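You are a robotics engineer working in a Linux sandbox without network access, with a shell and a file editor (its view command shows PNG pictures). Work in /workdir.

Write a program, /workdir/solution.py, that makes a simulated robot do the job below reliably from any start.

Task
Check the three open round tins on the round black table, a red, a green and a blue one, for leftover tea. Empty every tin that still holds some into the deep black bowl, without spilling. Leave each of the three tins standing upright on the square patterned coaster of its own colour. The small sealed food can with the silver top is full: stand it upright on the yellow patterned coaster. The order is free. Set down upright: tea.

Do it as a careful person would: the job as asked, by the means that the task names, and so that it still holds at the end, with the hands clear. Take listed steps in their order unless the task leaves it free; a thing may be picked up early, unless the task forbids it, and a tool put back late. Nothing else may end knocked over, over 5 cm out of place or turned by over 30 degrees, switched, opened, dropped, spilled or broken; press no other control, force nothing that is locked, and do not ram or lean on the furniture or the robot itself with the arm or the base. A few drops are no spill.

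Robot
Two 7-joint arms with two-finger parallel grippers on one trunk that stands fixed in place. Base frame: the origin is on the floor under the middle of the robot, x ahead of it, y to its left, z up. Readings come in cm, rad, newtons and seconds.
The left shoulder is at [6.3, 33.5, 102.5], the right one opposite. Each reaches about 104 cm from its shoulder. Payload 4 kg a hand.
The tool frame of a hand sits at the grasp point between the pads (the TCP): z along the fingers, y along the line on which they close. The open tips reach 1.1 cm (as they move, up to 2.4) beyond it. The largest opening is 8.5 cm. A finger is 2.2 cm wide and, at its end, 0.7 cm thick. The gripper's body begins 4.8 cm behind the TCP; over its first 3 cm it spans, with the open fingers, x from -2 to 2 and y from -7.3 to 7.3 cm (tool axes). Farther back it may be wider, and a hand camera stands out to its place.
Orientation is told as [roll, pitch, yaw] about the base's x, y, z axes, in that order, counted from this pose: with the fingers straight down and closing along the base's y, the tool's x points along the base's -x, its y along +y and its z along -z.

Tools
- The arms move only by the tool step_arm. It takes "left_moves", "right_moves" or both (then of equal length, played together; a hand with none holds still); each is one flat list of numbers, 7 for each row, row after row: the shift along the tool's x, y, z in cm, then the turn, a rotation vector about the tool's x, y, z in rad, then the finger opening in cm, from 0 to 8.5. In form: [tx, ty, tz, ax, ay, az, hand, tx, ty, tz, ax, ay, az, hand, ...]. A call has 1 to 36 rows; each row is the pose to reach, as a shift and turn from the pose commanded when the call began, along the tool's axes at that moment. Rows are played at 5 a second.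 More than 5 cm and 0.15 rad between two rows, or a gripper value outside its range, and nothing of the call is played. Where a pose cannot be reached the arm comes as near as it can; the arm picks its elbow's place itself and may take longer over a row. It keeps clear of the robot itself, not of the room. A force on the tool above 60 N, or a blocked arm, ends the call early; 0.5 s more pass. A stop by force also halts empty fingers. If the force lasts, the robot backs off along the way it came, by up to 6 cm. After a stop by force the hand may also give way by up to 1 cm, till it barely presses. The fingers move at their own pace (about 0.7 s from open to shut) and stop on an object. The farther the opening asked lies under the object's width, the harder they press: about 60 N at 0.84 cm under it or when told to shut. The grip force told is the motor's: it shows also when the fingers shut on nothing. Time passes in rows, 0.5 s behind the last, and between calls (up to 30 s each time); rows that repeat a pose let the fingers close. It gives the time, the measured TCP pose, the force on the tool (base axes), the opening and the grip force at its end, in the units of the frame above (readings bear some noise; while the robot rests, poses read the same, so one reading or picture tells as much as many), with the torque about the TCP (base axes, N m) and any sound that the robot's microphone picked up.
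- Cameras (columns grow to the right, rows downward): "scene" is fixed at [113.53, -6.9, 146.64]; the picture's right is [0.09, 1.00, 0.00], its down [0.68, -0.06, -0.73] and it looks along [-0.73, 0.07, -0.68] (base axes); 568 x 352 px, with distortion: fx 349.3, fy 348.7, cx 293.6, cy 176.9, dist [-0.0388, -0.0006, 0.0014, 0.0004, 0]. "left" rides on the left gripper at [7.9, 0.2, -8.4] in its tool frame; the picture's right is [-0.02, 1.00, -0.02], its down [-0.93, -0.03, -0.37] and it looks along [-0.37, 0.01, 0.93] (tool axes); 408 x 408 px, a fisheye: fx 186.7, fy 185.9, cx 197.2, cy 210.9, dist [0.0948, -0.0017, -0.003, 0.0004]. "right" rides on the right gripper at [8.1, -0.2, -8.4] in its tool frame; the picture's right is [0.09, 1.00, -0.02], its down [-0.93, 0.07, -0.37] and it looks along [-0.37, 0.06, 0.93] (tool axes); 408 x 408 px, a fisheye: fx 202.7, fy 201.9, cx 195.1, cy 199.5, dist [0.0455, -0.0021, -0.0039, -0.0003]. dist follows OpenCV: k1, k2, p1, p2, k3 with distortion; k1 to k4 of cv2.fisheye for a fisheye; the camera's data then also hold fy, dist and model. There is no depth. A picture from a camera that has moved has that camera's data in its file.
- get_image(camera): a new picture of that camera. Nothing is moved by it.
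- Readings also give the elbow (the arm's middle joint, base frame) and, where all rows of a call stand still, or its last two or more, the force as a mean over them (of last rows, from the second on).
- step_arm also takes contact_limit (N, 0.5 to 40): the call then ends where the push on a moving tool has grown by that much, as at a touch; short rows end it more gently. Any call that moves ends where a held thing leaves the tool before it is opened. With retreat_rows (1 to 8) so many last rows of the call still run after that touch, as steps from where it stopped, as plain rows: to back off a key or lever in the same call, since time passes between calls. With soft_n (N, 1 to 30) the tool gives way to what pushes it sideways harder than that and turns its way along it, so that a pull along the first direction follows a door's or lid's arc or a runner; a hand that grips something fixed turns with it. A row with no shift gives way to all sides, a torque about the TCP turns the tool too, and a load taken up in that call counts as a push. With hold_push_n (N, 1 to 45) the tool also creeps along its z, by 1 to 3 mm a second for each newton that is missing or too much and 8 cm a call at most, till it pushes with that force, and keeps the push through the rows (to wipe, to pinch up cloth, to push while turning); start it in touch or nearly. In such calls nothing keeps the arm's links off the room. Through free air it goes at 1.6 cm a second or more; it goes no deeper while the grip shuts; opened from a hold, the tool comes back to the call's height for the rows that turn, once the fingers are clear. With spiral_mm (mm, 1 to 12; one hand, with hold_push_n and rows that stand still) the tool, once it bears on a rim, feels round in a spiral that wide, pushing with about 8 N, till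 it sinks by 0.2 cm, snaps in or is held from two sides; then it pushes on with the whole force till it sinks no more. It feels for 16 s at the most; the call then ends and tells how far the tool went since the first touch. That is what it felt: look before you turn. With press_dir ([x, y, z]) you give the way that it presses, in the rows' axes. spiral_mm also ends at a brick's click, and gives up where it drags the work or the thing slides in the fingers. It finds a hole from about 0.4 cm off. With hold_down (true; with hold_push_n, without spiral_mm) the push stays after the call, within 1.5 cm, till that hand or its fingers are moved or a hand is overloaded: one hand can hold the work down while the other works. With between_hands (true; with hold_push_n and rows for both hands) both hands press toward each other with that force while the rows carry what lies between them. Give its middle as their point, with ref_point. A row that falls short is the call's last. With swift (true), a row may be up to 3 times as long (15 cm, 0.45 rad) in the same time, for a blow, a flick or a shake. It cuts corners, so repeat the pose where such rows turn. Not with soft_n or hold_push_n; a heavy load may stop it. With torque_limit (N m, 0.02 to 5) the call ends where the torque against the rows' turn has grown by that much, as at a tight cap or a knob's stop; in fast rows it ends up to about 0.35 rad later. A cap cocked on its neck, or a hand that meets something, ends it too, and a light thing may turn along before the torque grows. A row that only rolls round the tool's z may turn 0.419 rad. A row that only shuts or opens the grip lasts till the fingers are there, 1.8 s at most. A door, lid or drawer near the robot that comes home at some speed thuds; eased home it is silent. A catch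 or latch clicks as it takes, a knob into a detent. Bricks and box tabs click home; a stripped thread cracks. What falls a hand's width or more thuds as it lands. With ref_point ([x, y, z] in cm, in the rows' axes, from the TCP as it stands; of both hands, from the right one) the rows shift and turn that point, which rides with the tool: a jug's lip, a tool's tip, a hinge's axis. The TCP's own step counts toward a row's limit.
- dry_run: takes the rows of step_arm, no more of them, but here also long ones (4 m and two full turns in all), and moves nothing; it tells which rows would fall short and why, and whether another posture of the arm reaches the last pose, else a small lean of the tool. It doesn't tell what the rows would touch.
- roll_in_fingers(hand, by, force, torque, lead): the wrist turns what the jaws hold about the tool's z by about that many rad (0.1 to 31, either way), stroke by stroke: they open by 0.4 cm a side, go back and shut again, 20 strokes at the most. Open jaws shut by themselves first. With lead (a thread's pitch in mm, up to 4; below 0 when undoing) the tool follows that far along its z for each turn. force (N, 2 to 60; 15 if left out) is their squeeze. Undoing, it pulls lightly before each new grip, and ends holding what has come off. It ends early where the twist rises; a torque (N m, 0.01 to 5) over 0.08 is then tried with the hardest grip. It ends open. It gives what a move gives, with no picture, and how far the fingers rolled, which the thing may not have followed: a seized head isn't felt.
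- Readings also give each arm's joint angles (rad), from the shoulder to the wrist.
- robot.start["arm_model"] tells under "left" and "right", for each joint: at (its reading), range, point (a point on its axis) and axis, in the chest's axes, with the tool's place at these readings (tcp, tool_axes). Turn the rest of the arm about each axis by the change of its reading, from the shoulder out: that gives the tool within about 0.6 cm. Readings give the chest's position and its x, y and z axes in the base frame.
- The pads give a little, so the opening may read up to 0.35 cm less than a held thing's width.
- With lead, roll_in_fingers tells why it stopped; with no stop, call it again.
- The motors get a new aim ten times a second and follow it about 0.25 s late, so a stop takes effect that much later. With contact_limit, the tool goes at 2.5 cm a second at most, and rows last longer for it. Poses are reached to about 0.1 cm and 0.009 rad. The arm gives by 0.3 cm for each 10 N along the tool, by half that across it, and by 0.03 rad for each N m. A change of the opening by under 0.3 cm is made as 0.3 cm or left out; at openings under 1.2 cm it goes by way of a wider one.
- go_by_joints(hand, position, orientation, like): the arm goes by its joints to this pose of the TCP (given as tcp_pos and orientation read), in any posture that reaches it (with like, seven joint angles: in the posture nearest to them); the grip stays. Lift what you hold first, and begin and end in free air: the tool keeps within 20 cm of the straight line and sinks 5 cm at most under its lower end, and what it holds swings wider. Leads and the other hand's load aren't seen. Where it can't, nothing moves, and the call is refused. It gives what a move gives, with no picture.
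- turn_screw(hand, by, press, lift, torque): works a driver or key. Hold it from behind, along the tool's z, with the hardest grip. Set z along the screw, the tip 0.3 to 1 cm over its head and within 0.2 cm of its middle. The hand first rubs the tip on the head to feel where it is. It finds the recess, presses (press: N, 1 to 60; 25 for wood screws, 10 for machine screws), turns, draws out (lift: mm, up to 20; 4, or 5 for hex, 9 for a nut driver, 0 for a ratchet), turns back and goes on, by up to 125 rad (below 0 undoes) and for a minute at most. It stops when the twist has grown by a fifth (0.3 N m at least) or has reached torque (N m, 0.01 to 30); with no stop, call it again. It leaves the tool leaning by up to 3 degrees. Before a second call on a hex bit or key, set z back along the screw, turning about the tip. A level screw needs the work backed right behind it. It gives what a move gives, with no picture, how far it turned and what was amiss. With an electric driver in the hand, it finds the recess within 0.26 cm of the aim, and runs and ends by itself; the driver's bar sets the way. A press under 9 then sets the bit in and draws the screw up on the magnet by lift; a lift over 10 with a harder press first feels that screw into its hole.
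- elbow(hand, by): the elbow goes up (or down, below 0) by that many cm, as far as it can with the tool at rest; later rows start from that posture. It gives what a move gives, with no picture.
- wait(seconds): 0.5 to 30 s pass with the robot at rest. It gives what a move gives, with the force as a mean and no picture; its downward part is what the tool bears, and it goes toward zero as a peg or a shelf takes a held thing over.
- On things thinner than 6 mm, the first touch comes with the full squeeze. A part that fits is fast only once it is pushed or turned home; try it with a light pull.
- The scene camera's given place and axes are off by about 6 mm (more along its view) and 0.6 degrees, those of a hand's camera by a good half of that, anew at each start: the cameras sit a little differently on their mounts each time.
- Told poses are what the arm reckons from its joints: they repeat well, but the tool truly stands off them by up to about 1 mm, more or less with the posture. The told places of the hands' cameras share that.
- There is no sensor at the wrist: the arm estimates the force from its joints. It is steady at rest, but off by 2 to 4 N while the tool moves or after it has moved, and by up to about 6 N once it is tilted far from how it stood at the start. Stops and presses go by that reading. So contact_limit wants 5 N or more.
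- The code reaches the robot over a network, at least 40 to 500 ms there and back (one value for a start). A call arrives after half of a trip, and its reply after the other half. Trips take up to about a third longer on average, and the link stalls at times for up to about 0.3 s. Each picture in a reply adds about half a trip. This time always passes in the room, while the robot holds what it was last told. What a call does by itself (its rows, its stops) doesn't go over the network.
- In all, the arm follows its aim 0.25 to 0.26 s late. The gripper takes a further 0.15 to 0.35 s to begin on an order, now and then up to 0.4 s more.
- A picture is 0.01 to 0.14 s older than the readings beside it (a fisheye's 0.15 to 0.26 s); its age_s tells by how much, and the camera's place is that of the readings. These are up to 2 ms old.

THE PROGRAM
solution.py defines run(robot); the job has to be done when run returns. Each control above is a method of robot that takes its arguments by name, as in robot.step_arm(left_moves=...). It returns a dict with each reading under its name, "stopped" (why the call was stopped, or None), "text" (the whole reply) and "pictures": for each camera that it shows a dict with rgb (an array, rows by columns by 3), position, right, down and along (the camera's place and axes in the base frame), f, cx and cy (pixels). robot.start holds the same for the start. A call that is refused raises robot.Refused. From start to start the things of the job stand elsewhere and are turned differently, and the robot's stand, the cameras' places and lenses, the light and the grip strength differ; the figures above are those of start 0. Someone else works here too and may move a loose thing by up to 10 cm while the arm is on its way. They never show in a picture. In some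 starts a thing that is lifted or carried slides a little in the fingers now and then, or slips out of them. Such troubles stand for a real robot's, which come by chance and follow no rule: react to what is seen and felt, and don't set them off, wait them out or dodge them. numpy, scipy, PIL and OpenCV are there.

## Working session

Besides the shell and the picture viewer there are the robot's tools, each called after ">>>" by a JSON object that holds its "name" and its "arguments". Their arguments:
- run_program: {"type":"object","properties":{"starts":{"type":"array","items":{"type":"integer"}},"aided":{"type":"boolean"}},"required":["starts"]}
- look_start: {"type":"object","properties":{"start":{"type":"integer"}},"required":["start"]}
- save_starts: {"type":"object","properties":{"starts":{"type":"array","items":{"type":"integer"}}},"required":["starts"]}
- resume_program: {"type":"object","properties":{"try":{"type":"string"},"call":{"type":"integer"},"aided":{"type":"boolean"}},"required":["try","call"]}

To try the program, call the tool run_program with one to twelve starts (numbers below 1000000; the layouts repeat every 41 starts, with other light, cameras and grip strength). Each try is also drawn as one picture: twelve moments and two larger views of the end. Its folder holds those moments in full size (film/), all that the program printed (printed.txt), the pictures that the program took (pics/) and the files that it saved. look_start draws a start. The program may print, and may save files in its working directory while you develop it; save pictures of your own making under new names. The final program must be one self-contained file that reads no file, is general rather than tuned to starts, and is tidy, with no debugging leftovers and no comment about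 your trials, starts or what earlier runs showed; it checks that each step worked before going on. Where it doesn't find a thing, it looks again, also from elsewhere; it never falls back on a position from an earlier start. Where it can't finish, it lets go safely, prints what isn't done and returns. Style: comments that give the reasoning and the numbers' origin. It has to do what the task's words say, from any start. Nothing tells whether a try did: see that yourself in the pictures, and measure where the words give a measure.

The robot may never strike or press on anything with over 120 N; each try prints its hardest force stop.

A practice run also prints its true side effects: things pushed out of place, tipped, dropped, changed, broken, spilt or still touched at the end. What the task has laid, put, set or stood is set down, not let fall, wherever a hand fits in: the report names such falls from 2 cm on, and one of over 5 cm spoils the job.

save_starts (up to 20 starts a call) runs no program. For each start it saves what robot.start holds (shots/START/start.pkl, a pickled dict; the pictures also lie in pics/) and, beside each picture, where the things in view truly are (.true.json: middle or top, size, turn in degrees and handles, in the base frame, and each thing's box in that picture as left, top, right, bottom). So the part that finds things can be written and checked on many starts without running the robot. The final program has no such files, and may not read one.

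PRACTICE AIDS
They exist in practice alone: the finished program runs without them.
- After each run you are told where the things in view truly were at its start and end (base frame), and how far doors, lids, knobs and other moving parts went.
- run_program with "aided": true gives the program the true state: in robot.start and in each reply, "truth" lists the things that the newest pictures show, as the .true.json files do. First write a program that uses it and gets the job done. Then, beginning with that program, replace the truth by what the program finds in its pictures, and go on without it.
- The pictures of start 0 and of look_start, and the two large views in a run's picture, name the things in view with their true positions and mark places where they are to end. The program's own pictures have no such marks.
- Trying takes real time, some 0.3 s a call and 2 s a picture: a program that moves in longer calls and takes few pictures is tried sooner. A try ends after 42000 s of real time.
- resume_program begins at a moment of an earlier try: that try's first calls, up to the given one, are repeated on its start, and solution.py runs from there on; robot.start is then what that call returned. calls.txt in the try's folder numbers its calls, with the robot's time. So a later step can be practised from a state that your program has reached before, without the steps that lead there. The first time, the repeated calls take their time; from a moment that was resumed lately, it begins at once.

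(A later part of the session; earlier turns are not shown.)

```bash
cd /workdir && cat src/d_table.py && cat dev/wrap.py
```

```text
# ------------------------------------------------------------------------------- the table

SURE = 0.5      # rim evidence: a true rim seen from above gets 0.6 to 1, a look-alike under 0.45
MOVED = 1.5     # one slanting view places a thing within 1 cm, so beyond this it has been moved
CARRY = 22.5    # TCP over the table at which a held tin's foot clears the bowl by 4 cm


class Table:
    """What is known of the table and of the things on it."""

    def __init__(self, views, ahead):
        """A first idea from the views: the table is as high as makes the coasters their true size."""
        def best_matches(z):
            return [c for view in views for c in coaster_candidates(view, ahead, 42, z)[:2]]

        self.z, matches = max(((z, best_matches(z)) for z in np.arange(60.0, 86.0, 2.5)),
                              key=lambda pair: sum(c[0] for c in pair[1]))
        if not matches:
            raise Trouble("no coaster in sight")
        self.middle, self.radius = find_table(views, np.mean([c[1] for c in matches], 0), self.z)
        self.coasters = {}      # colour: middle of its upper face
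        self.coaster_turns = {}
        self.tops = {}          # name: middle of the thing's top
        self.tea = {"can": False}       # name: whether it held tea when last looked into

    def balanced(self, view):
        view.balance(level_grid(self.middle, 0.7 * self.radius, 1.0, self.z))
        return view

    def see_coasters(self, view):
        """Note the coasters that are in full view, and give their colours."""
        found = find_coasters(view, self.middle, self.radius + 3, self.z + COASTER_THICK)
        for colour, (middle, turn) in found.items():
            self.coasters[colour], self.coaster_turns[colour] = middle, turn
        return list(found)

    def sightings(self, view):
        """(view, colour, pixel of its middle) for each coaster in full view."""
        return [(view, colour, view.project(self.coasters[colour])) for colour in self.see_coasters(view)]

    def see(self, view, name, near=None):
        """Note where the thing stands, and what a tin holds, if the view shows it. Tells whether so."""
        # It may have been moved by 10 cm since it was last seen.
        evidence, top = find_upright([view], name, self.tops[name] if near is None else near, 14, self.z)
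        if evidence < SURE or apart(top, self.middle) > self.radius + 1:
            return False
        self.tops[name] = top
        self.see_tea(view, name, top)
        return True

    def see_tea(self, view, name, top, axis=UP):
        tea = holds_tea(view, name, top, axis) if name in TINS else False
        if tea is not None:
            self.tea[name] = tea

    def see_all(self, views):
        """Note the table's edge, and each thing on whose place the views agree."""
        self.middle, self.radius = find_table(views, self.middle, self.z)
        for name in SIZE:
            evidence, top = find_upright(views, name, self.middle, self.radius, self.z)
            if evidence > SURE:
                self.tops[name] = top

    def see_moves(self, view, but=None):
        """Keep up with things that were moved, as far as the view shows them steeply enough."""
        for name, top in self.tops.items():
            in_sight = view.at(circle(top, SIZE[name][0])[None])[1].mean()
            if name != but and in_sight > 0.5 and apart(top, view.eye) < 1.3 * (view.eye[2] - top[2]):
                self.see(view, name)
                if apart(self.tops[name], top) < MOVED:
                    self.tops[name] = top

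    def on_coaster(self, view, name):
        """Whether the view shows the thing upright, and its coaster under it."""
        colour = COASTER_OF[name]
        if colour not in self.coasters or name not in self.tops or not self.see(view, name):
            return False
        beside = view.without([cylinder(other, top, margin=0.3) for other, top in self.tops.items()])
        return (apart(self.tops[name], self.coasters[colour]) < 1.2
                and coaster_shows(beside, colour, self.coasters[colour], self.coaster_turns[colour]))

    def calibrate(self, arms, sightings):
        """Find how the cameras truly sit on the hands, and the table's height.

        The told mounts are off by 3 mm or more, and a tin leaves only 4.5 mm to each finger. The
        right mounts are those with which all views agree on where the coasters' middles are.
        """
        if len(sightings) < 8:
            raise Trouble("too few coasters in sight to place anything by")
        spread = np.tile([0.4, 0.4, 0.4, 0.007, 0.007, 0.007], len(arms))   # as the cameras are specified

        def misses(p):
            for arm, error in zip(arms, p[9:].reshape(-1, 6)):
                arm.mount_error[:] = error
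            self.z = p[0]
            places = dict(zip(HUE, np.c_[p[1:9].reshape(4, 2), np.full(4, self.z + COASTER_THICK)]))
            self.coasters = {colour: places[colour] for colour in self.coasters}
            pixels = [view.project(places[colour]) - pixel for view, colour, pixel in sightings]
            return np.r_[np.ravel(pixels) / 0.4, p[9:] / spread]    # 0.4 px is the arm's own 1 mm

        start = np.r_[self.z, np.ravel([self.coasters.get(c, self.middle)[:2] for c in HUE]), 0 * spread]
        p = least_squares(misses, start, loss="soft_l1", x_scale="jac").x
        p = least_squares(misses, p, loss="cauchy", f_scale=3.0, x_scale="jac").x
        misses(p)       # leaves mounts, height and coasters as fitted

    def standing(self, name, place):
        """Where the thing's top is if it stands on the table under this place."""
        return np.r_[place[:2], self.z + SIZE[name][1]]

    def goal(self, name):
        """Where the thing's top is to end."""
        return self.coasters[COASTER_OF[name]] + SIZE[name][1] * UP

    def high(self, pose):
        return at_height(pose, self.z + CARRY)

    def clearance(self, points, ignore):
        """Least distance from each set of points to the things, taken as solid cylinders."""
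        # Furniture may stand beside the table on the left, up to a worktop's height above it.
        gaps = [np.hypot((self.middle[1] + self.radius + 2.5 - points[..., 1]).clip(0),
                         (points[..., 2] - self.z - 20).clip(0))]
        for name, top in self.tops.items():
            if name != ignore:
                beside = np.linalg.norm(points[..., :2] - top[:2], axis=-1) - SIZE[name][0]
                gaps.append(np.hypot(beside.clip(0), (points[..., 2] - top[2]).clip(0)))
        return np.min(gaps, 0).min(-1)


# ------------------------------------------------------------------------------- the held thing

GRIP_DEPTH = 2.6        # TCP under the rim: the pads bear fully, and the rim stays clear of the palm


@dataclass
class Hold:
    """How a thing sits in the hand."""
    name: str
    top: np.ndarray     # middle of its top, in the tool frame
    lean: float         # the hand's lean at which it is upright
    radius: float       # of its rim

    @classmethod
    def planned(cls, name, lean):
        return cls(name, GRIP_DEPTH * np.array([np.sin(lean), 0, -np.cos(lean)]), lean, rim_radius(name))

    @property
    def axis(self):
        return np.array([np.sin(self.lean), 0, -np.cos(self.lean)])

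    @property
    def ahead(self):
        """The thing's own level direction toward the camera's side, in the tool frame."""
        return np.array([np.cos(self.lean), 0, np.sin(self.lean)])

    def outline(self, margin=0.0):
        return cylinder(self.name, self.top, self.axis, margin)

    def with_hand(self):
        return np.vstack([HAND, self.outline()])

    def pose_for(self, top, heading):
        """The hand's pose that has the thing upright with its top here."""
        pose = np.r_[0, 0, 0, heading, self.lean]
        pose[:3] = top - tool_axes(pose) @ self.top
        return pose

    def _arc(self, first, last):
        """Outward directions round the thing, between two angles in degrees from its front."""
        turn = np.linspace(first, last, 40)[:, None] * DEG
        return np.cos(turn) * self.ahead + np.sin(turn) * [0, 1, 0]

    def slid(self, view):
        """This hold of a tin, shifted to where the view shows its painted rim round the bare inside."""
        outward, top = self._arc(-125, 125), self.top       # the palm hides the rest of the rim
        for box, step in ((((-2.0, 2.0), (-0.5, 0.5), (-2.6, 0.9)), 0.12), (((-0.12, 0.12),) * 3, 0.03)):
            tops = top + box_points(box, step) @ [self.ahead, [0, 1, 0], self.axis]
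            rim, inside = (view.at(view.from_tool(tops[:, None] + radius * outward))[0]
                           for radius in (self.radius, self.radius - 0.25))
            marks = np.tanh((paint_share(rim, self.name) - paint_share(inside, self.name)) / 0.1).mean(1)
            top = tops[marks.argmax()]
        self.mark = marks.max()
        return replace(self, top=top) if marks.max() > 0.5 else self

    def turned(self, view):
        """This hold of an empty tin, turned to where the view shows the dark crease round its floor.

        A tipped tin's weight pulls its foot down, so it can only have turned toward less lean.
        """
        holds = [replace(self, lean=self.lean + turn) for turn in np.arange(-30, 10, 0.5) * DEG]
        creases = view.from_tool(np.array([hold.top - (SIZE[self.name][1] - 0.25) * hold.axis
                                           + (self.radius - 0.25) * hold._arc(130, 230) for hold in holds]))
        light = np.log(view.at(creases)[0].mean(-1) + 5)
        dip = gaussian_filter1d(light, 6, axis=0) - gaussian_filter1d(light, 1.5, axis=0)
        dip *= through_mouth(view, self.name, view.from_tool(self.top), view.tool_axes @ self.axis, creases)
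        dip = np.percentile(dip, 30, axis=1)        # unlike a shadow, the crease runs along the whole arc
        dip[:10] = dip[-10:] = 0                    # the filter is lopsided at the ends
        self.dip = dip
        return holds[dip.argmax()] if dip.max() > 0.035 else self




# ---- development hooks
import pickle as _pk, sys as _sys, builtins as _bi, traceback as _tb
np.set_printoptions(precision=2, suppress=True, linewidth=200)
_NM = {'red': 'thyme tea caddy', 'green': 'green tea caddy', 'blue': 'black tea caddy', 'can': 'can of vegetables', 'bowl': 'deep bowl'}
_S = dict(truth=[], views=[], calls=[], job=None, name=None, t=0, out=[])
def _p(*a): _S['out'].append(' '.join(str(x) for x in (f"c{len(_S['calls'])} v{len(_S['views'])-1} t{_S['t']:.0f}", *a)))
def print(*a): _p('!!', *a); _bi.print(f"c{len(_S['calls'])}", *[str(x)[:110] for x in a])
class _Rb:
    def __init__(s, r): s.r = r; s.start = r.start; s.Refused = r.Refused
    def __getattr__(s, n):
        def f(**k):
            try: o = getattr(s.r, n)(**k)
            except s.Refused as e:
                _p('REFUSED', n, e); raise
            if o.get('truth'): _S['truth'] = o['truth']
            if 'time_s' in o: _S['t'] = o['time_s']
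            _S['calls'].append((n, {a: b for a, b in k.items() if 'moves' not in a}, {a: b for a, b in o.items() if a != 'pictures'}))
            ex = [l for l in o['text'].split('\n') if not l.startswith(('left', 'right', 'chest', 'time_s', 'taken', 'every row')) or 'short' in l]
            if ex and 'by as much as was asked' not in ''.join(ex) or len(ex) > 1: _p('CALL', n, ex)
            return o
        return f
def _tr(name):
    t = [t for t in _S['truth'] if t['name'] == _NM.get(name)]
    return t[0] if t else None
def _hook(cls, name):
    def deco(f):
        old = getattr(cls, name); setattr(cls, name, lambda *a, **k: f(old, *a, **k))
    return deco
@_hook(Arm, 'view')
def _(old, self, reply):
    v = old(self, reply)
    f = _sys._getframe(1); st = []
    while f and len(st) < 6:
        if f.f_code.co_name[0] not in '<_' and f.f_code.co_name != 'look': st.append(f.f_code.co_name)
        f = f.f_back
    h = _S['job'].hold
    _S['views'].append(dict(pic=v.picture, hand=self.name, tcp=v.tcp, axes=v.tool_axes, opening=float(self.read('opening')), cmd=self.opening, truth=reply.get('truth'), stack=['look'] + st, name=_S['name'], call=len(_S['calls']), pose=self.pose.copy(), hold=h and dict(name=h.name, top=h.top, lean=h.lean, radius=h.radius)))
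    return v
@_hook(Job, 'work')
def _(old, self): _S['job'] = self; return old(self)
@_hook(Job, 'attempt')
def _(old, self, step, name): _S['name'] = name; return old(self, step, name)
@_hook(Job, 'pick_up')
def _(old, self, plan):
    _p('PLAN', plan.name, plan.pour, plan.arm.name, np.array([plan.lean, plan.pick_turn, plan.put_turn]) / DEG); return old(self, plan)
@_hook(Arm, 'feel')
def _(old, self, goal, *a):
    r = old(self, goal, *a); _p('feel', r, round(self.pose[2] - goal[2], 2), self.read('force')); return r
@_hook(Hold, 'as_seen')
def _(old, self, v):
    h = old(self, v); t = _tr(self.name)
    c = v.from_tool(h.top - h.axis * SIZE[h.name][1] / 2)
    _p('hold', h.name, 'UNCLEAR' if h is self else '', f'depth {h.top @ h.axis:.2f} ahead {h.top @ h.ahead:.2f} y {h.top[1]:.2f} lean {h.lean / DEG:.1f} mark {self.mark:.2f} tilt {np.arccos((v.tool_axes @ h.axis)[2]) / DEG:.1f}', *(('true', t['tilt'], 'err', c - t['centre']) if t else ()))
    return h
@_hook(Table, 'see')
def _(old, self, view, name, *a):
    was = self.tops.get(name); r = old(self, view, name, *a); t = _tr(name)
    e = self.tops[name] - np.r_[t['centre'][:2], t['foot_top_z'][1]] if t and r else np.zeros(3)
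    jump = apart(was, self.tops[name]) if was is not None else 0
    if name == _S['name'] or not r or apart(e, [0, 0]) > .5 or jump > .7: _p('see', name, e if r else 'NOT', f'jump {jump:.1f}' + ' JUMP' * (jump > 1), self.tea.get(name))
    return r
@_hook(Table, 'on_coaster')
def _(old, self, view, name):
    r = old(self, view, name); _p('on_coaster', name, r); _S['coasters'] = dict(self.coasters), dict(self.coaster_turns); return r
@_hook(Table, 'calibrate')
def _(old, self, arms, views):
    z0 = self.z; r = old(self, arms, views)
    _S['cal'] = dict(z=self.z, middle=self.middle, radius=self.radius, err={a.name: a.mount_error.copy() for a in arms})
    _p('cal z', z0, round(self.z, 2), (_tr('bowl') or {}).get('foot_top_z'), self.middle, self.radius, [a.mount_error * [1, 1, 1, 57, 57, 57] for a in arms])
    return r
_run = run
def run(robot):
    try: _run(_Rb(robot))
    except Exception:
        _p(_tb.format_exc()); raise
    finally:
        C = [c[2] for c in _S['calls'] if 'left_elbow' in c[2]]
        if C and 'cal' in _S: _p('left elbow max rel', round(max(c['left_elbow'][1] for c in C) - _S['cal']['middle'][1], 1), 'views', len(_S['views']))
        for v in _S['views']:
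            v['pic'] = dict(v['pic']); v['png'] = cv2.imencode('.png', v['pic'].pop('rgb'))[1]
        _pk.dump({k: _S.get(k) for k in ('views', 'calls', 'cal', 'coasters')}, open('log.pkl', 'wb'))
        open('debug.txt', 'w').write('\n'.join(_S['out']) + '\n')
```

```bash
cd /workdir && cat src/a_head.py src/b_vision.py
```

```text
"""Empty the tea tins into the bowl, then stand the tins and the food can on their coasters.

Lengths are in cm, angles in rad, places in the base frame unless a name says otherwise.
"""
from copy import copy
from dataclasses import dataclass, replace

import cv2
import numpy as np
from scipy.ndimage import gaussian_filter1d
from scipy.optimize import least_squares
from scipy.spatial.transform import Rotation
from scipy.special import ndtr

DEG = np.pi / 180
UP = np.array([0.0, 0.0, 1.0])

TINS = ("red", "green", "blue")
LABEL = {"red": "the red tin", "green": "the green tin", "blue": "the blue tin",
         "can": "the food can", "bowl": "the bowl"}
COASTER_OF = {"red": "red", "green": "green", "blue": "blue", "can": "yellow"}

# Nominal (radius, height) of the round things. The fits allow for some percent more or less.
SIZE = {"red": (3.8, 10.0), "green": (3.8, 10.0), "blue": (3.8, 10.0),
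        "can": (3.4, 8.2), "bowl": (9.5, 11.0)}
COASTER_HALF, COASTER_THICK = 4.4, 0.5
# Half diagonals of a coaster's nested diamonds: centre spot, inner field, dark band, cream band.
DIAMONDS = (1.03, 2.18, 3.0, 3.87)
# Hue of each paint in degrees, once the table top is balanced to grey.
HUE = {"red": 5.0, "yellow": 43.0, "green": 138.0, "blue": 218.0}


def unit(heading):
    """The level unit vector with this heading."""
    return np.stack([np.cos(heading), np.sin(heading), np.zeros_like(heading)], -1)


def apart(a, b):
    """Distance between two places, seen from above."""
    return float(np.hypot(a[0] - b[0], a[1] - b[1]))


def circle(centre, radius, axis=UP, count=72):
    """Points on a circle in space."""
    u = np.cross(axis, [0.0, 1.0, 0.0] if abs(axis[1]) < 0.9 else UP)
    u /= np.linalg.norm(u)
    turn = np.linspace(0, 2 * np.pi, count, endpoint=False)[:, None]
    return centre + radius * (np.cos(turn) * u + np.sin(turn) * np.cross(axis, u))


def cylinder(name, top, axis=UP, margin=0.0):
    """Points on the wall of the named thing."""
    radius, height = SIZE[name]
    return np.vstack([circle(top - depth * axis, radius + margin, axis, 20)
                      for depth in np.linspace(0, height, 8)])


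def box_points(box, step):
    """A lattice of points that fills the box ((x0, x1), (y0, y1), (z0, z1))."""
    ticks = [np.linspace(lo, hi, int(abs(hi - lo) / step) + 2) for lo, hi in box]
    return np.stack(np.meshgrid(*ticks), -1).reshape(-1, 3)


# ------------------------------------------------------------------------------- pictures

class View:
    """One picture of a hand camera, with the means to sample it at points in space."""

    def __init__(self, picture, mount_error, tcp, tool_axes, opening):
        self.picture = picture
        self.rgb = picture["rgb"].astype(np.float32)
        self.mount_error = mount_error          # shared with the calibration, which refines it
        self.tcp, self.tool_axes = tcp, tool_axes
        self.told_axes = np.array([picture["right"], picture["down"], picture["along"]], float)
        self.free = np.zeros(self.rgb.shape[:2], np.uint8)      # 1 where the picture shows the room
        cv2.circle(self.free, (int(picture["cx"]), int(picture["cy"])), int(0.52 * len(self.free)), 1, -1)
        self._hide_hand(opening)

    @property
    def eye(self):
        return np.array(self.picture["position"]) + self.mount_error[:3] @ self.told_axes

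    def project(self, points):
        """Pixels of points in space, by OpenCV's fisheye model."""
        axes = Rotation.from_rotvec(self.mount_error[3:]).as_matrix() @ self.told_axes
        q = (points - self.eye) @ axes.T
        off_axis = np.hypot(q[..., 0], q[..., 1]) + 1e-9
        angle = np.minimum(np.arctan2(off_axis, q[..., 2]), 1.6)    # farther out is off the picture
        pic = self.picture
        bent = angle * np.polyval([*pic["dist"][::-1], 1.0], angle ** 2) / off_axis
        return np.stack([pic["cx"] + pic["f"] * bent * q[..., 0],
                         pic["cy"] + pic["fy"] * bent * q[..., 1]], -1)

    def hide(self, points):
        """Disregard the part of the picture that the hull of these points covers."""
        cv2.fillConvexPoly(self.free, cv2.convexHull(self.project(points).round().astype(np.int32)), 0)

    def without(self, bodies):
        """The same view with the hull of each set of points hidden."""
        view = copy(self)
        view.free = self.free.copy()
        for points in bodies:
            view.hide(points)
        return view

    def from_tool(self, points):
        return self.tcp + points @ self.tool_axes.T

    def _hide_hand(self, opening):
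        pad = opening / 2 - 0.1
        for side in ([1, 1, 1], [1, -1, 1]):
            finger = box_points(((-1.3, 1.3), (pad, pad + 1.3), (-3.0, 1.6)), 1.0)
            knuckle = box_points(((-2.0, 2.0), (pad + 0.2, 7.5), (-4.0, -2.4)), 1.0)
            root = box_points(((-2.0, 2.0), (0.0, 7.5), (-8.0, -7.0)), 1.0)
            palm = box_points(((-3.8, 3.8), (0.0, 4.0), (-8.5, -6.1)), 1.0)
            for part in (finger, np.vstack([knuckle, root]), palm):
                self.hide(self.from_tool(part * side))

    def at_pixels(self, pixels):
        """Colours at a 2-D array of pixels, and which of them show the room."""
        where = pixels.astype(np.float32)
        return (cv2.remap(self.rgb, where, None, cv2.INTER_LINEAR, borderMode=cv2.BORDER_REPLICATE),
                cv2.remap(self.free, where, None, cv2.INTER_NEAREST) > 0)

    def at(self, points):
        """Colours at a 2-D array of points in space, and which of them are in sight."""
        return self.at_pixels(self.project(points))

    def balance(self, grey_points):
        """Take the colour cast out, given points of which most lie on something grey."""
        rgb, seen = self.at(grey_points)
        if seen.sum() > 50:
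            rgb = rgb[seen] + 1.0
            self.rgb /= np.median(rgb / rgb.mean(1, keepdims=True), 0)


def level_grid(centre, half, step, z):
    """A square of points on a level plane; sampling a view there gives a plan of that plane."""
    ticks = np.arange(-half, half + step / 2, step)
    x, y = np.meshgrid(centre[0] + ticks, centre[1] + ticks)
    return np.stack([x, y, np.full_like(x, z)], -1)


def peaks(score, least, spacing, most):
    """Indices of the highest separate peaks of a 2-D score."""
    score = score.astype(np.float32)
    found = []
    while len(found) < most and score.max() > least:
        row, col = np.unravel_index(score.argmax(), score.shape)
        found.append((row, col))
        cv2.circle(score, (int(col), int(row)), int(spacing), -1.0, -1)
    return found


def paint_strength(rgb, colour):
    """How much of this paint's hue a colour has: its chroma along that hue less that across it."""
    a = rgb[..., 0] - (rgb[..., 1] + rgb[..., 2]) / 2
    b = (rgb[..., 1] - rgb[..., 2]) * np.sqrt(3) / 2
    c, s = np.cos(HUE[colour] * DEG), np.sin(HUE[colour] * DEG)
    return a * c + b * s - np.abs(b * c - a * s)


def paint_share(rgb, colour):
    """Paint strength against brightness; the 15 grey levels keep grain in the dark from counting."""
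    return paint_strength(rgb, colour) / (rgb.max(-1) + 15.0)


# ------------------------------------------------------------------------------- coasters

def diamond_layers(dx, dy, turn, scale=1.0, blur=0.25):
    """How much of each point is field, centre spot, dark band and cream band."""
    u = dx * np.cos(turn) + dy * np.sin(turn)
    v = dy * np.cos(turn) - dx * np.sin(turn)
    across, along = np.abs(u + v), np.abs(u - v)
    soft = blur * np.sqrt(2)
    spot, inner, dark, cream = (ndtr((scale * r - across) / soft) * ndtr((scale * r - along) / soft)
                                for r in DIAMONDS)
    return np.stack([1 - cream + inner - spot, spot, dark - inner, cream - dark], -1)


def coaster_candidates(view, centre, half, z):
    """(match, place, turn) wherever the plane at z shows a cream diamond round a dark one."""
    step = 0.25
    grid = level_grid(centre, half, step, z)
    rgb, seen = view.at(grid)
    pale = rgb.min(-1) * seen                   # only cream is bright in all three channels
    patch = level_grid((0, 0), 4.0, step, 0)
    turns = np.arange(0, 90, 6) * DEG
    matches = []
    for turn in turns:
        layers = diamond_layers(patch[..., 0], patch[..., 1], turn, blur=0.15)
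        weight = layers[..., 2] + layers[..., 3]
        weight /= weight.sum()
        shape = layers[..., 3] - (weight * layers[..., 3]).sum()
        shape /= np.sqrt((weight * shape ** 2).sum())
        variance = cv2.filter2D(pale ** 2, -1, weight) - cv2.filter2D(pale, -1, weight) ** 2
        matches.append(cv2.filter2D(pale, -1, weight * shape) / np.sqrt(np.abs(variance) + 25))
    matches = np.array(matches)
    best = matches.max(0)
    return [(best[i], grid[i], turns[matches[:, i[0], i[1]].argmax()])
            for i in peaks(best, 0.55, 6 / step, 6)]


def find_coasters(view, centre, half, z):
    """{colour: (middle, turn)} of the coasters whose pattern is in full view on the plane at z."""
    found = {}
    for _, place, turn in coaster_candidates(view, centre, half, z):
        offsets = level_grid((0, 0), 3.6, 0.15, 0) @ Rotation.from_euler("z", turn).as_matrix().T
        rgb, seen = view.at(place + offsets)
        if seen.mean() < 0.9:
            continue
        rgb, offsets = rgb[seen].astype(float), offsets[seen]

        def paint_in(p):
            layers = diamond_layers(offsets[:, 0] - p[0], offsets[:, 1] - p[1], *p[2:])
            paints = np.linalg.lstsq(layers, rgb, rcond=None)[0]
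            return (layers @ paints - rgb).ravel(), paints

        fit = least_squares(lambda p: paint_in(p)[0], [0, 0, turn, 1, 0.25], max_nfev=12, xtol=1e-3,
                            bounds=([-1, -1, turn - 0.3, 0.85, 0.05], [1, 1, turn + 0.3, 1.15, 0.6]))
        misfit, paints = paint_in(fit.x)
        explained = 1 - (misfit ** 2).mean() / rgb.var(0).mean()
        colour = max(HUE, key=lambda c: paint_share(paints[0], c))
        # A partly hidden pattern fits badly, and its middle would be off.
        if explained > 0.85 and paint_share(paints[0], colour) > 0.1:
            found.setdefault(colour, (place + [fit.x[0], fit.x[1], 0], fit.x[2]))
    return found


def coaster_shows(view, colour, middle, turn):
    """Whether a coaster with something on it lies here, going by the paint of its corners."""
    square = level_grid((0, 0), COASTER_HALF + 1.8, 0.2, 0)
    side = np.abs(square).max(-1)
    rgb, seen = view.at(middle + square @ Rotation.from_euler("z", turn).as_matrix().T)
    corners = rgb[seen & (side < COASTER_HALF - 0.7) & (np.abs(square).sum(-1) > DIAMONDS[-1] + 0.6)]
    around = rgb[seen & (side > COASTER_HALF + 0.8)]
    if min(len(corners), len(around)) < 15 or (paint_share(corners, colour) > 0.1).mean() < 0.6:
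        return False
    return (paint_strength(around, colour) > np.median(paint_strength(corners, colour)) / 2).mean() < 0.1


# ------------------------------------------------------------------------------- round things

def ring_scores(views, grid, step, radii):
    """For each radius, how well edges follow a level circle round each point of the grid (-1..1).

    Only the edges' direction counts, not their contrast, so that the black bowl on the black
    table scores like the bright can. Doubled angles make both flanks of a thin rim add up.
    """
    cos2, sin2, cover = 0.0, 0.0, 0.0
    for view in views:
        rgb, seen = view.at(grid)
        smooth = cv2.GaussianBlur(np.sqrt(rgb + 4), (0, 0), 0.8)    # the root evens out the grain
        gy, gx = np.gradient(smooth, axis=(0, 1))
        xx, yy, xy = (gx * gx).sum(-1), (gy * gy).sum(-1), (gx * gy).sum(-1)
        weight = seen / (xx + yy + 0.02)
        cos2, sin2 = cos2 + (xx - yy) * weight, sin2 + 2 * xy * weight
        cover = cover + seen.astype(np.float32)
    scores = []
    for radius in radii:
        patch = level_grid((0, 0), step * (int(radius / step) + 4), step, 0)
        angle = np.arctan2(patch[..., 1], patch[..., 0])
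        ring = np.exp(-0.5 * ((np.linalg.norm(patch, axis=-1) - radius) / step) ** 2)
        ring /= ring.sum()
        along = (cv2.filter2D(cos2, -1, ring * np.cos(2 * angle), borderType=cv2.BORDER_CONSTANT)
                 + cv2.filter2D(sin2, -1, ring * np.sin(2 * angle), borderType=cv2.BORDER_CONSTANT))
        in_sight = cv2.filter2D(cover, -1, ring, borderType=cv2.BORDER_CONSTANT)
        scores.append(along / np.maximum(in_sight, 0.7 * len(views)))
    return np.array(scores)


class RimProfiles:
    """The colours along short lines that cross a ring outward, reach pixels to either side."""

    def __init__(self, view, ring, reach):
        self.pixels = view.project(ring)
        tangent = np.roll(self.pixels, -1, 0) - np.roll(self.pixels, 1, 0)
        tangent /= np.linalg.norm(tangent, axis=1, keepdims=True) + 1e-9
        self.normal = tangent[:, ::-1] * [1, -1]
        self.normal *= np.sign(((self.pixels - self.pixels.mean(0)) * self.normal).sum())
        self.shifts = np.arange(-reach, reach + 0.1, 0.25)
        on_ring = np.abs(self.shifts) <= 2
        lines = self.pixels[:, None] + self.shifts[:, None] * self.normal[:, None]
        patches = np.array([view.at_pixels(lines + k * tangent[:, None])[0] for k in range(-3, 4)])
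        self.rgb = patches[1:-1].mean(0)
        self.seen = view.at_pixels(lines[:, on_ring])[1].all(1)
        # The angle by which the edges in each patch run off the ring's own direction.
        along, across = np.gradient(np.sqrt(patches[:, :, on_ring][:, :, ::4] + 4), axis=(0, 2))
        self.skew = np.abs(np.angle(((across + 1j * along) ** 2).sum((0, 2, 3)))) / 2


def edge_points(view, name, ring, reach):
    """The rim's strongest edge within reach pixels of each point of a ring: pixels, normals, valid."""
    rim = RimProfiles(view, ring, reach + 3)
    # A tin's rim is told by its paint and by the light, the others by the light alone.
    signal = np.sqrt(rim.rgb + 4)
    if name in TINS:
        signal = np.dstack([signal, 0.5 * paint_strength(rim.rgb, name).clip(0)])
    slope = np.linalg.norm(gaussian_filter1d(signal, 2.5, axis=1, order=1), axis=-1)
    slope = gaussian_filter1d(slope, 5.0, axis=1)       # merges the two flanks of a thin rim
    best = rim.shifts[(slope * (np.abs(rim.shifts) <= reach)).argmax(1)]
    return rim.pixels + best[:, None] * rim.normal, rim.normal, rim.seen


def fit_ring(views, name, ring_of, start, spread):
    """The parameters, within about spread of start, with which ring_of lies on a rim in the views."""
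    p = start = np.array(start, float)
    for reach in (6, 4, 3):
        edges = [edge_points(view, name, ring_of(p), reach) for view in views]

        def misses(p):
            ring = ring_of(p)
            off = [((view.project(ring) - pixels) * normal).sum(1)[seen]
                   for view, (pixels, normal, seen) in zip(views, edges)]
            # The pull toward the start is split into small parts, which the robust loss leaves whole.
            return np.concatenate([*off, np.repeat((p - start) / spread / 4, 16)])

        p = least_squares(misses, p, loss="cauchy", f_scale=0.8, x_scale=spread, max_nfev=20).x
    return p


def rim_evidence(views, name, top, radius, axis=UP):
    """The share of this ring that looks like the rim of the named thing, and the share in sight."""
    ring = circle(top, radius, axis)
    good, in_sight = 0.0, 0.0
    for view in views:
        rim = RimProfiles(view, ring, 6)
        rgb = gaussian_filter1d(rim.rgb, 2.0, axis=1)
        on, inside, outside = np.abs(rim.shifts) <= 2, rim.shifts <= -4.5, rim.shifts >= 4.5
        mouth, mouth_seen = view.at(np.array([circle(top, radius * k, axis) for k in (0.3, 0.55, 0.8)]))
        light = rgb.mean(-1)
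        if name in TINS:
            # Painted rim, bare inside.
            paint = paint_strength(rgb, name)
            peak = paint[:, on].max(1)
            marked = peak - paint[:, inside].mean(1).clip(0) > np.maximum(2.0, 0.4 * peak)
            suits = paint_share(mouth, name) < 0.33
        elif name == "can":
            # A pale, plain lid that ends here.
            change = np.abs(rgb[:, outside | on] - rgb[:, inside].mean(1, keepdims=True)).max((1, 2))
            marked = (rgb[:, inside].mean(1).min(-1) > 50) & (change > 0.3 * light[:, inside].mean(1))
            suits = (mouth.min(-1) > 50) & (np.ptp(mouth, axis=-1) < 0.25 * mouth.max(-1))
        else:
            # The rounded lip catches more light than the black wall inside it.
            marked = light[:, on].max(1) > 1.3 * light[:, rim.shifts <= -3].min(1) + 3
            suits = mouth.max(-1) < 130
        if mouth_seen.any():
            # A coaster's border or a patch of glare may have the colours, but it is not round.
            good += (marked & rim.seen & (rim.skew < 11 * DEG)).mean() * suits[mouth_seen].mean() ** 2
            in_sight += rim.seen.mean()
    return good / max(in_sight, 0.3), in_sight / len(views)


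def rim_radius(name):
    """Radius of the middle of the rim: the bowl's wall is 6 mm thick, the tins' about 1 mm."""
    return SIZE[name][0] - (0.3 if name == "bowl" else 0.05)


def find_upright(views, name, centre, half, table_z):
    """(evidence, middle of the top) of the likeliest place within half of centre where it stands."""
    radius, step = rim_radius(name), 0.3 if name == "bowl" else 0.2
    grid = level_grid(centre, half + radius + 1, step, table_z + SIZE[name][1] + COASTER_THICK / 2)
    score = ring_scores(views, grid, step, [radius * k for k in (0.96, 1.0, 1.04)]).max(0)
    score[np.linalg.norm(grid[..., :2] - centre[:2], axis=-1) > half] = 0
    found = [(0.0, 0.0, centre)]
    for i in peaks(score, 0.3, 2 / step, 8):
        if score[i] > found[0][0] and rim_evidence(views, name, grid[i], radius)[0] > 0.12:
            p = fit_ring(views, name, lambda p: circle(p[:3], p[3]), [*grid[i], radius],
                         np.array([1.0, 1.0, 0.3, 0.02 * radius]))
            evidence, in_sight = rim_evidence(views, name, p[:3], p[3])
            evidence *= min(1.0, in_sight * len(views) / 0.55)      # a short arc proves little
            found = sorted(found + [(evidence * score[i], evidence, p[:3])], key=lambda f: -f[0])
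    return found[0][1:]


def through_mouth(view, name, top, axis, points):
    """Which of these points inside a tin the camera sees, well clear of the rim."""
    sight = points - view.eye
    at_mouth = view.eye + sight * ((top - view.eye) @ axis / (sight @ axis))[..., None]
    return np.linalg.norm(at_mouth - top, axis=-1) < 0.85 * SIZE[name][0]


def holds_tea(view, name, top, axis=UP):
    """Whether brown shows in place of the tin's bare grey floor; None if the floor is out of sight."""
    radius, height = SIZE[name]
    floor = np.array([circle(top - height * axis, k * radius, axis, 24) for k in np.linspace(0.15, 0.75, 5)])
    rgb, seen = view.at(floor)
    seen &= through_mouth(view, name, top, axis, floor)
    if seen.mean() < 0.4:
        return None
    red, green, blue = rgb[seen].T
    warmth = (red - (green + blue) / 2) / ((red + green + blue) / 3 + 10)
    return bool(np.median(warmth) > 0.06)       # bare metal has none, 2 cm of tea about 0.3


def find_table(views, centre, z):
    """(middle, radius) of the round table top at height z, whose middle is near centre."""
    step, radii = 0.5, np.arange(24.0, 35.0, 0.5)
    grid = level_grid(centre, 50, step, z)
    scores = ring_scores(views, grid, step, radii)
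    scores[:, np.linalg.norm(grid[..., :2] - centre[:2], axis=-1) > 22] = 0
    k, row, col = np.unravel_index(scores.argmax(), scores.shape)
    return grid[row, col], radii[k]
```

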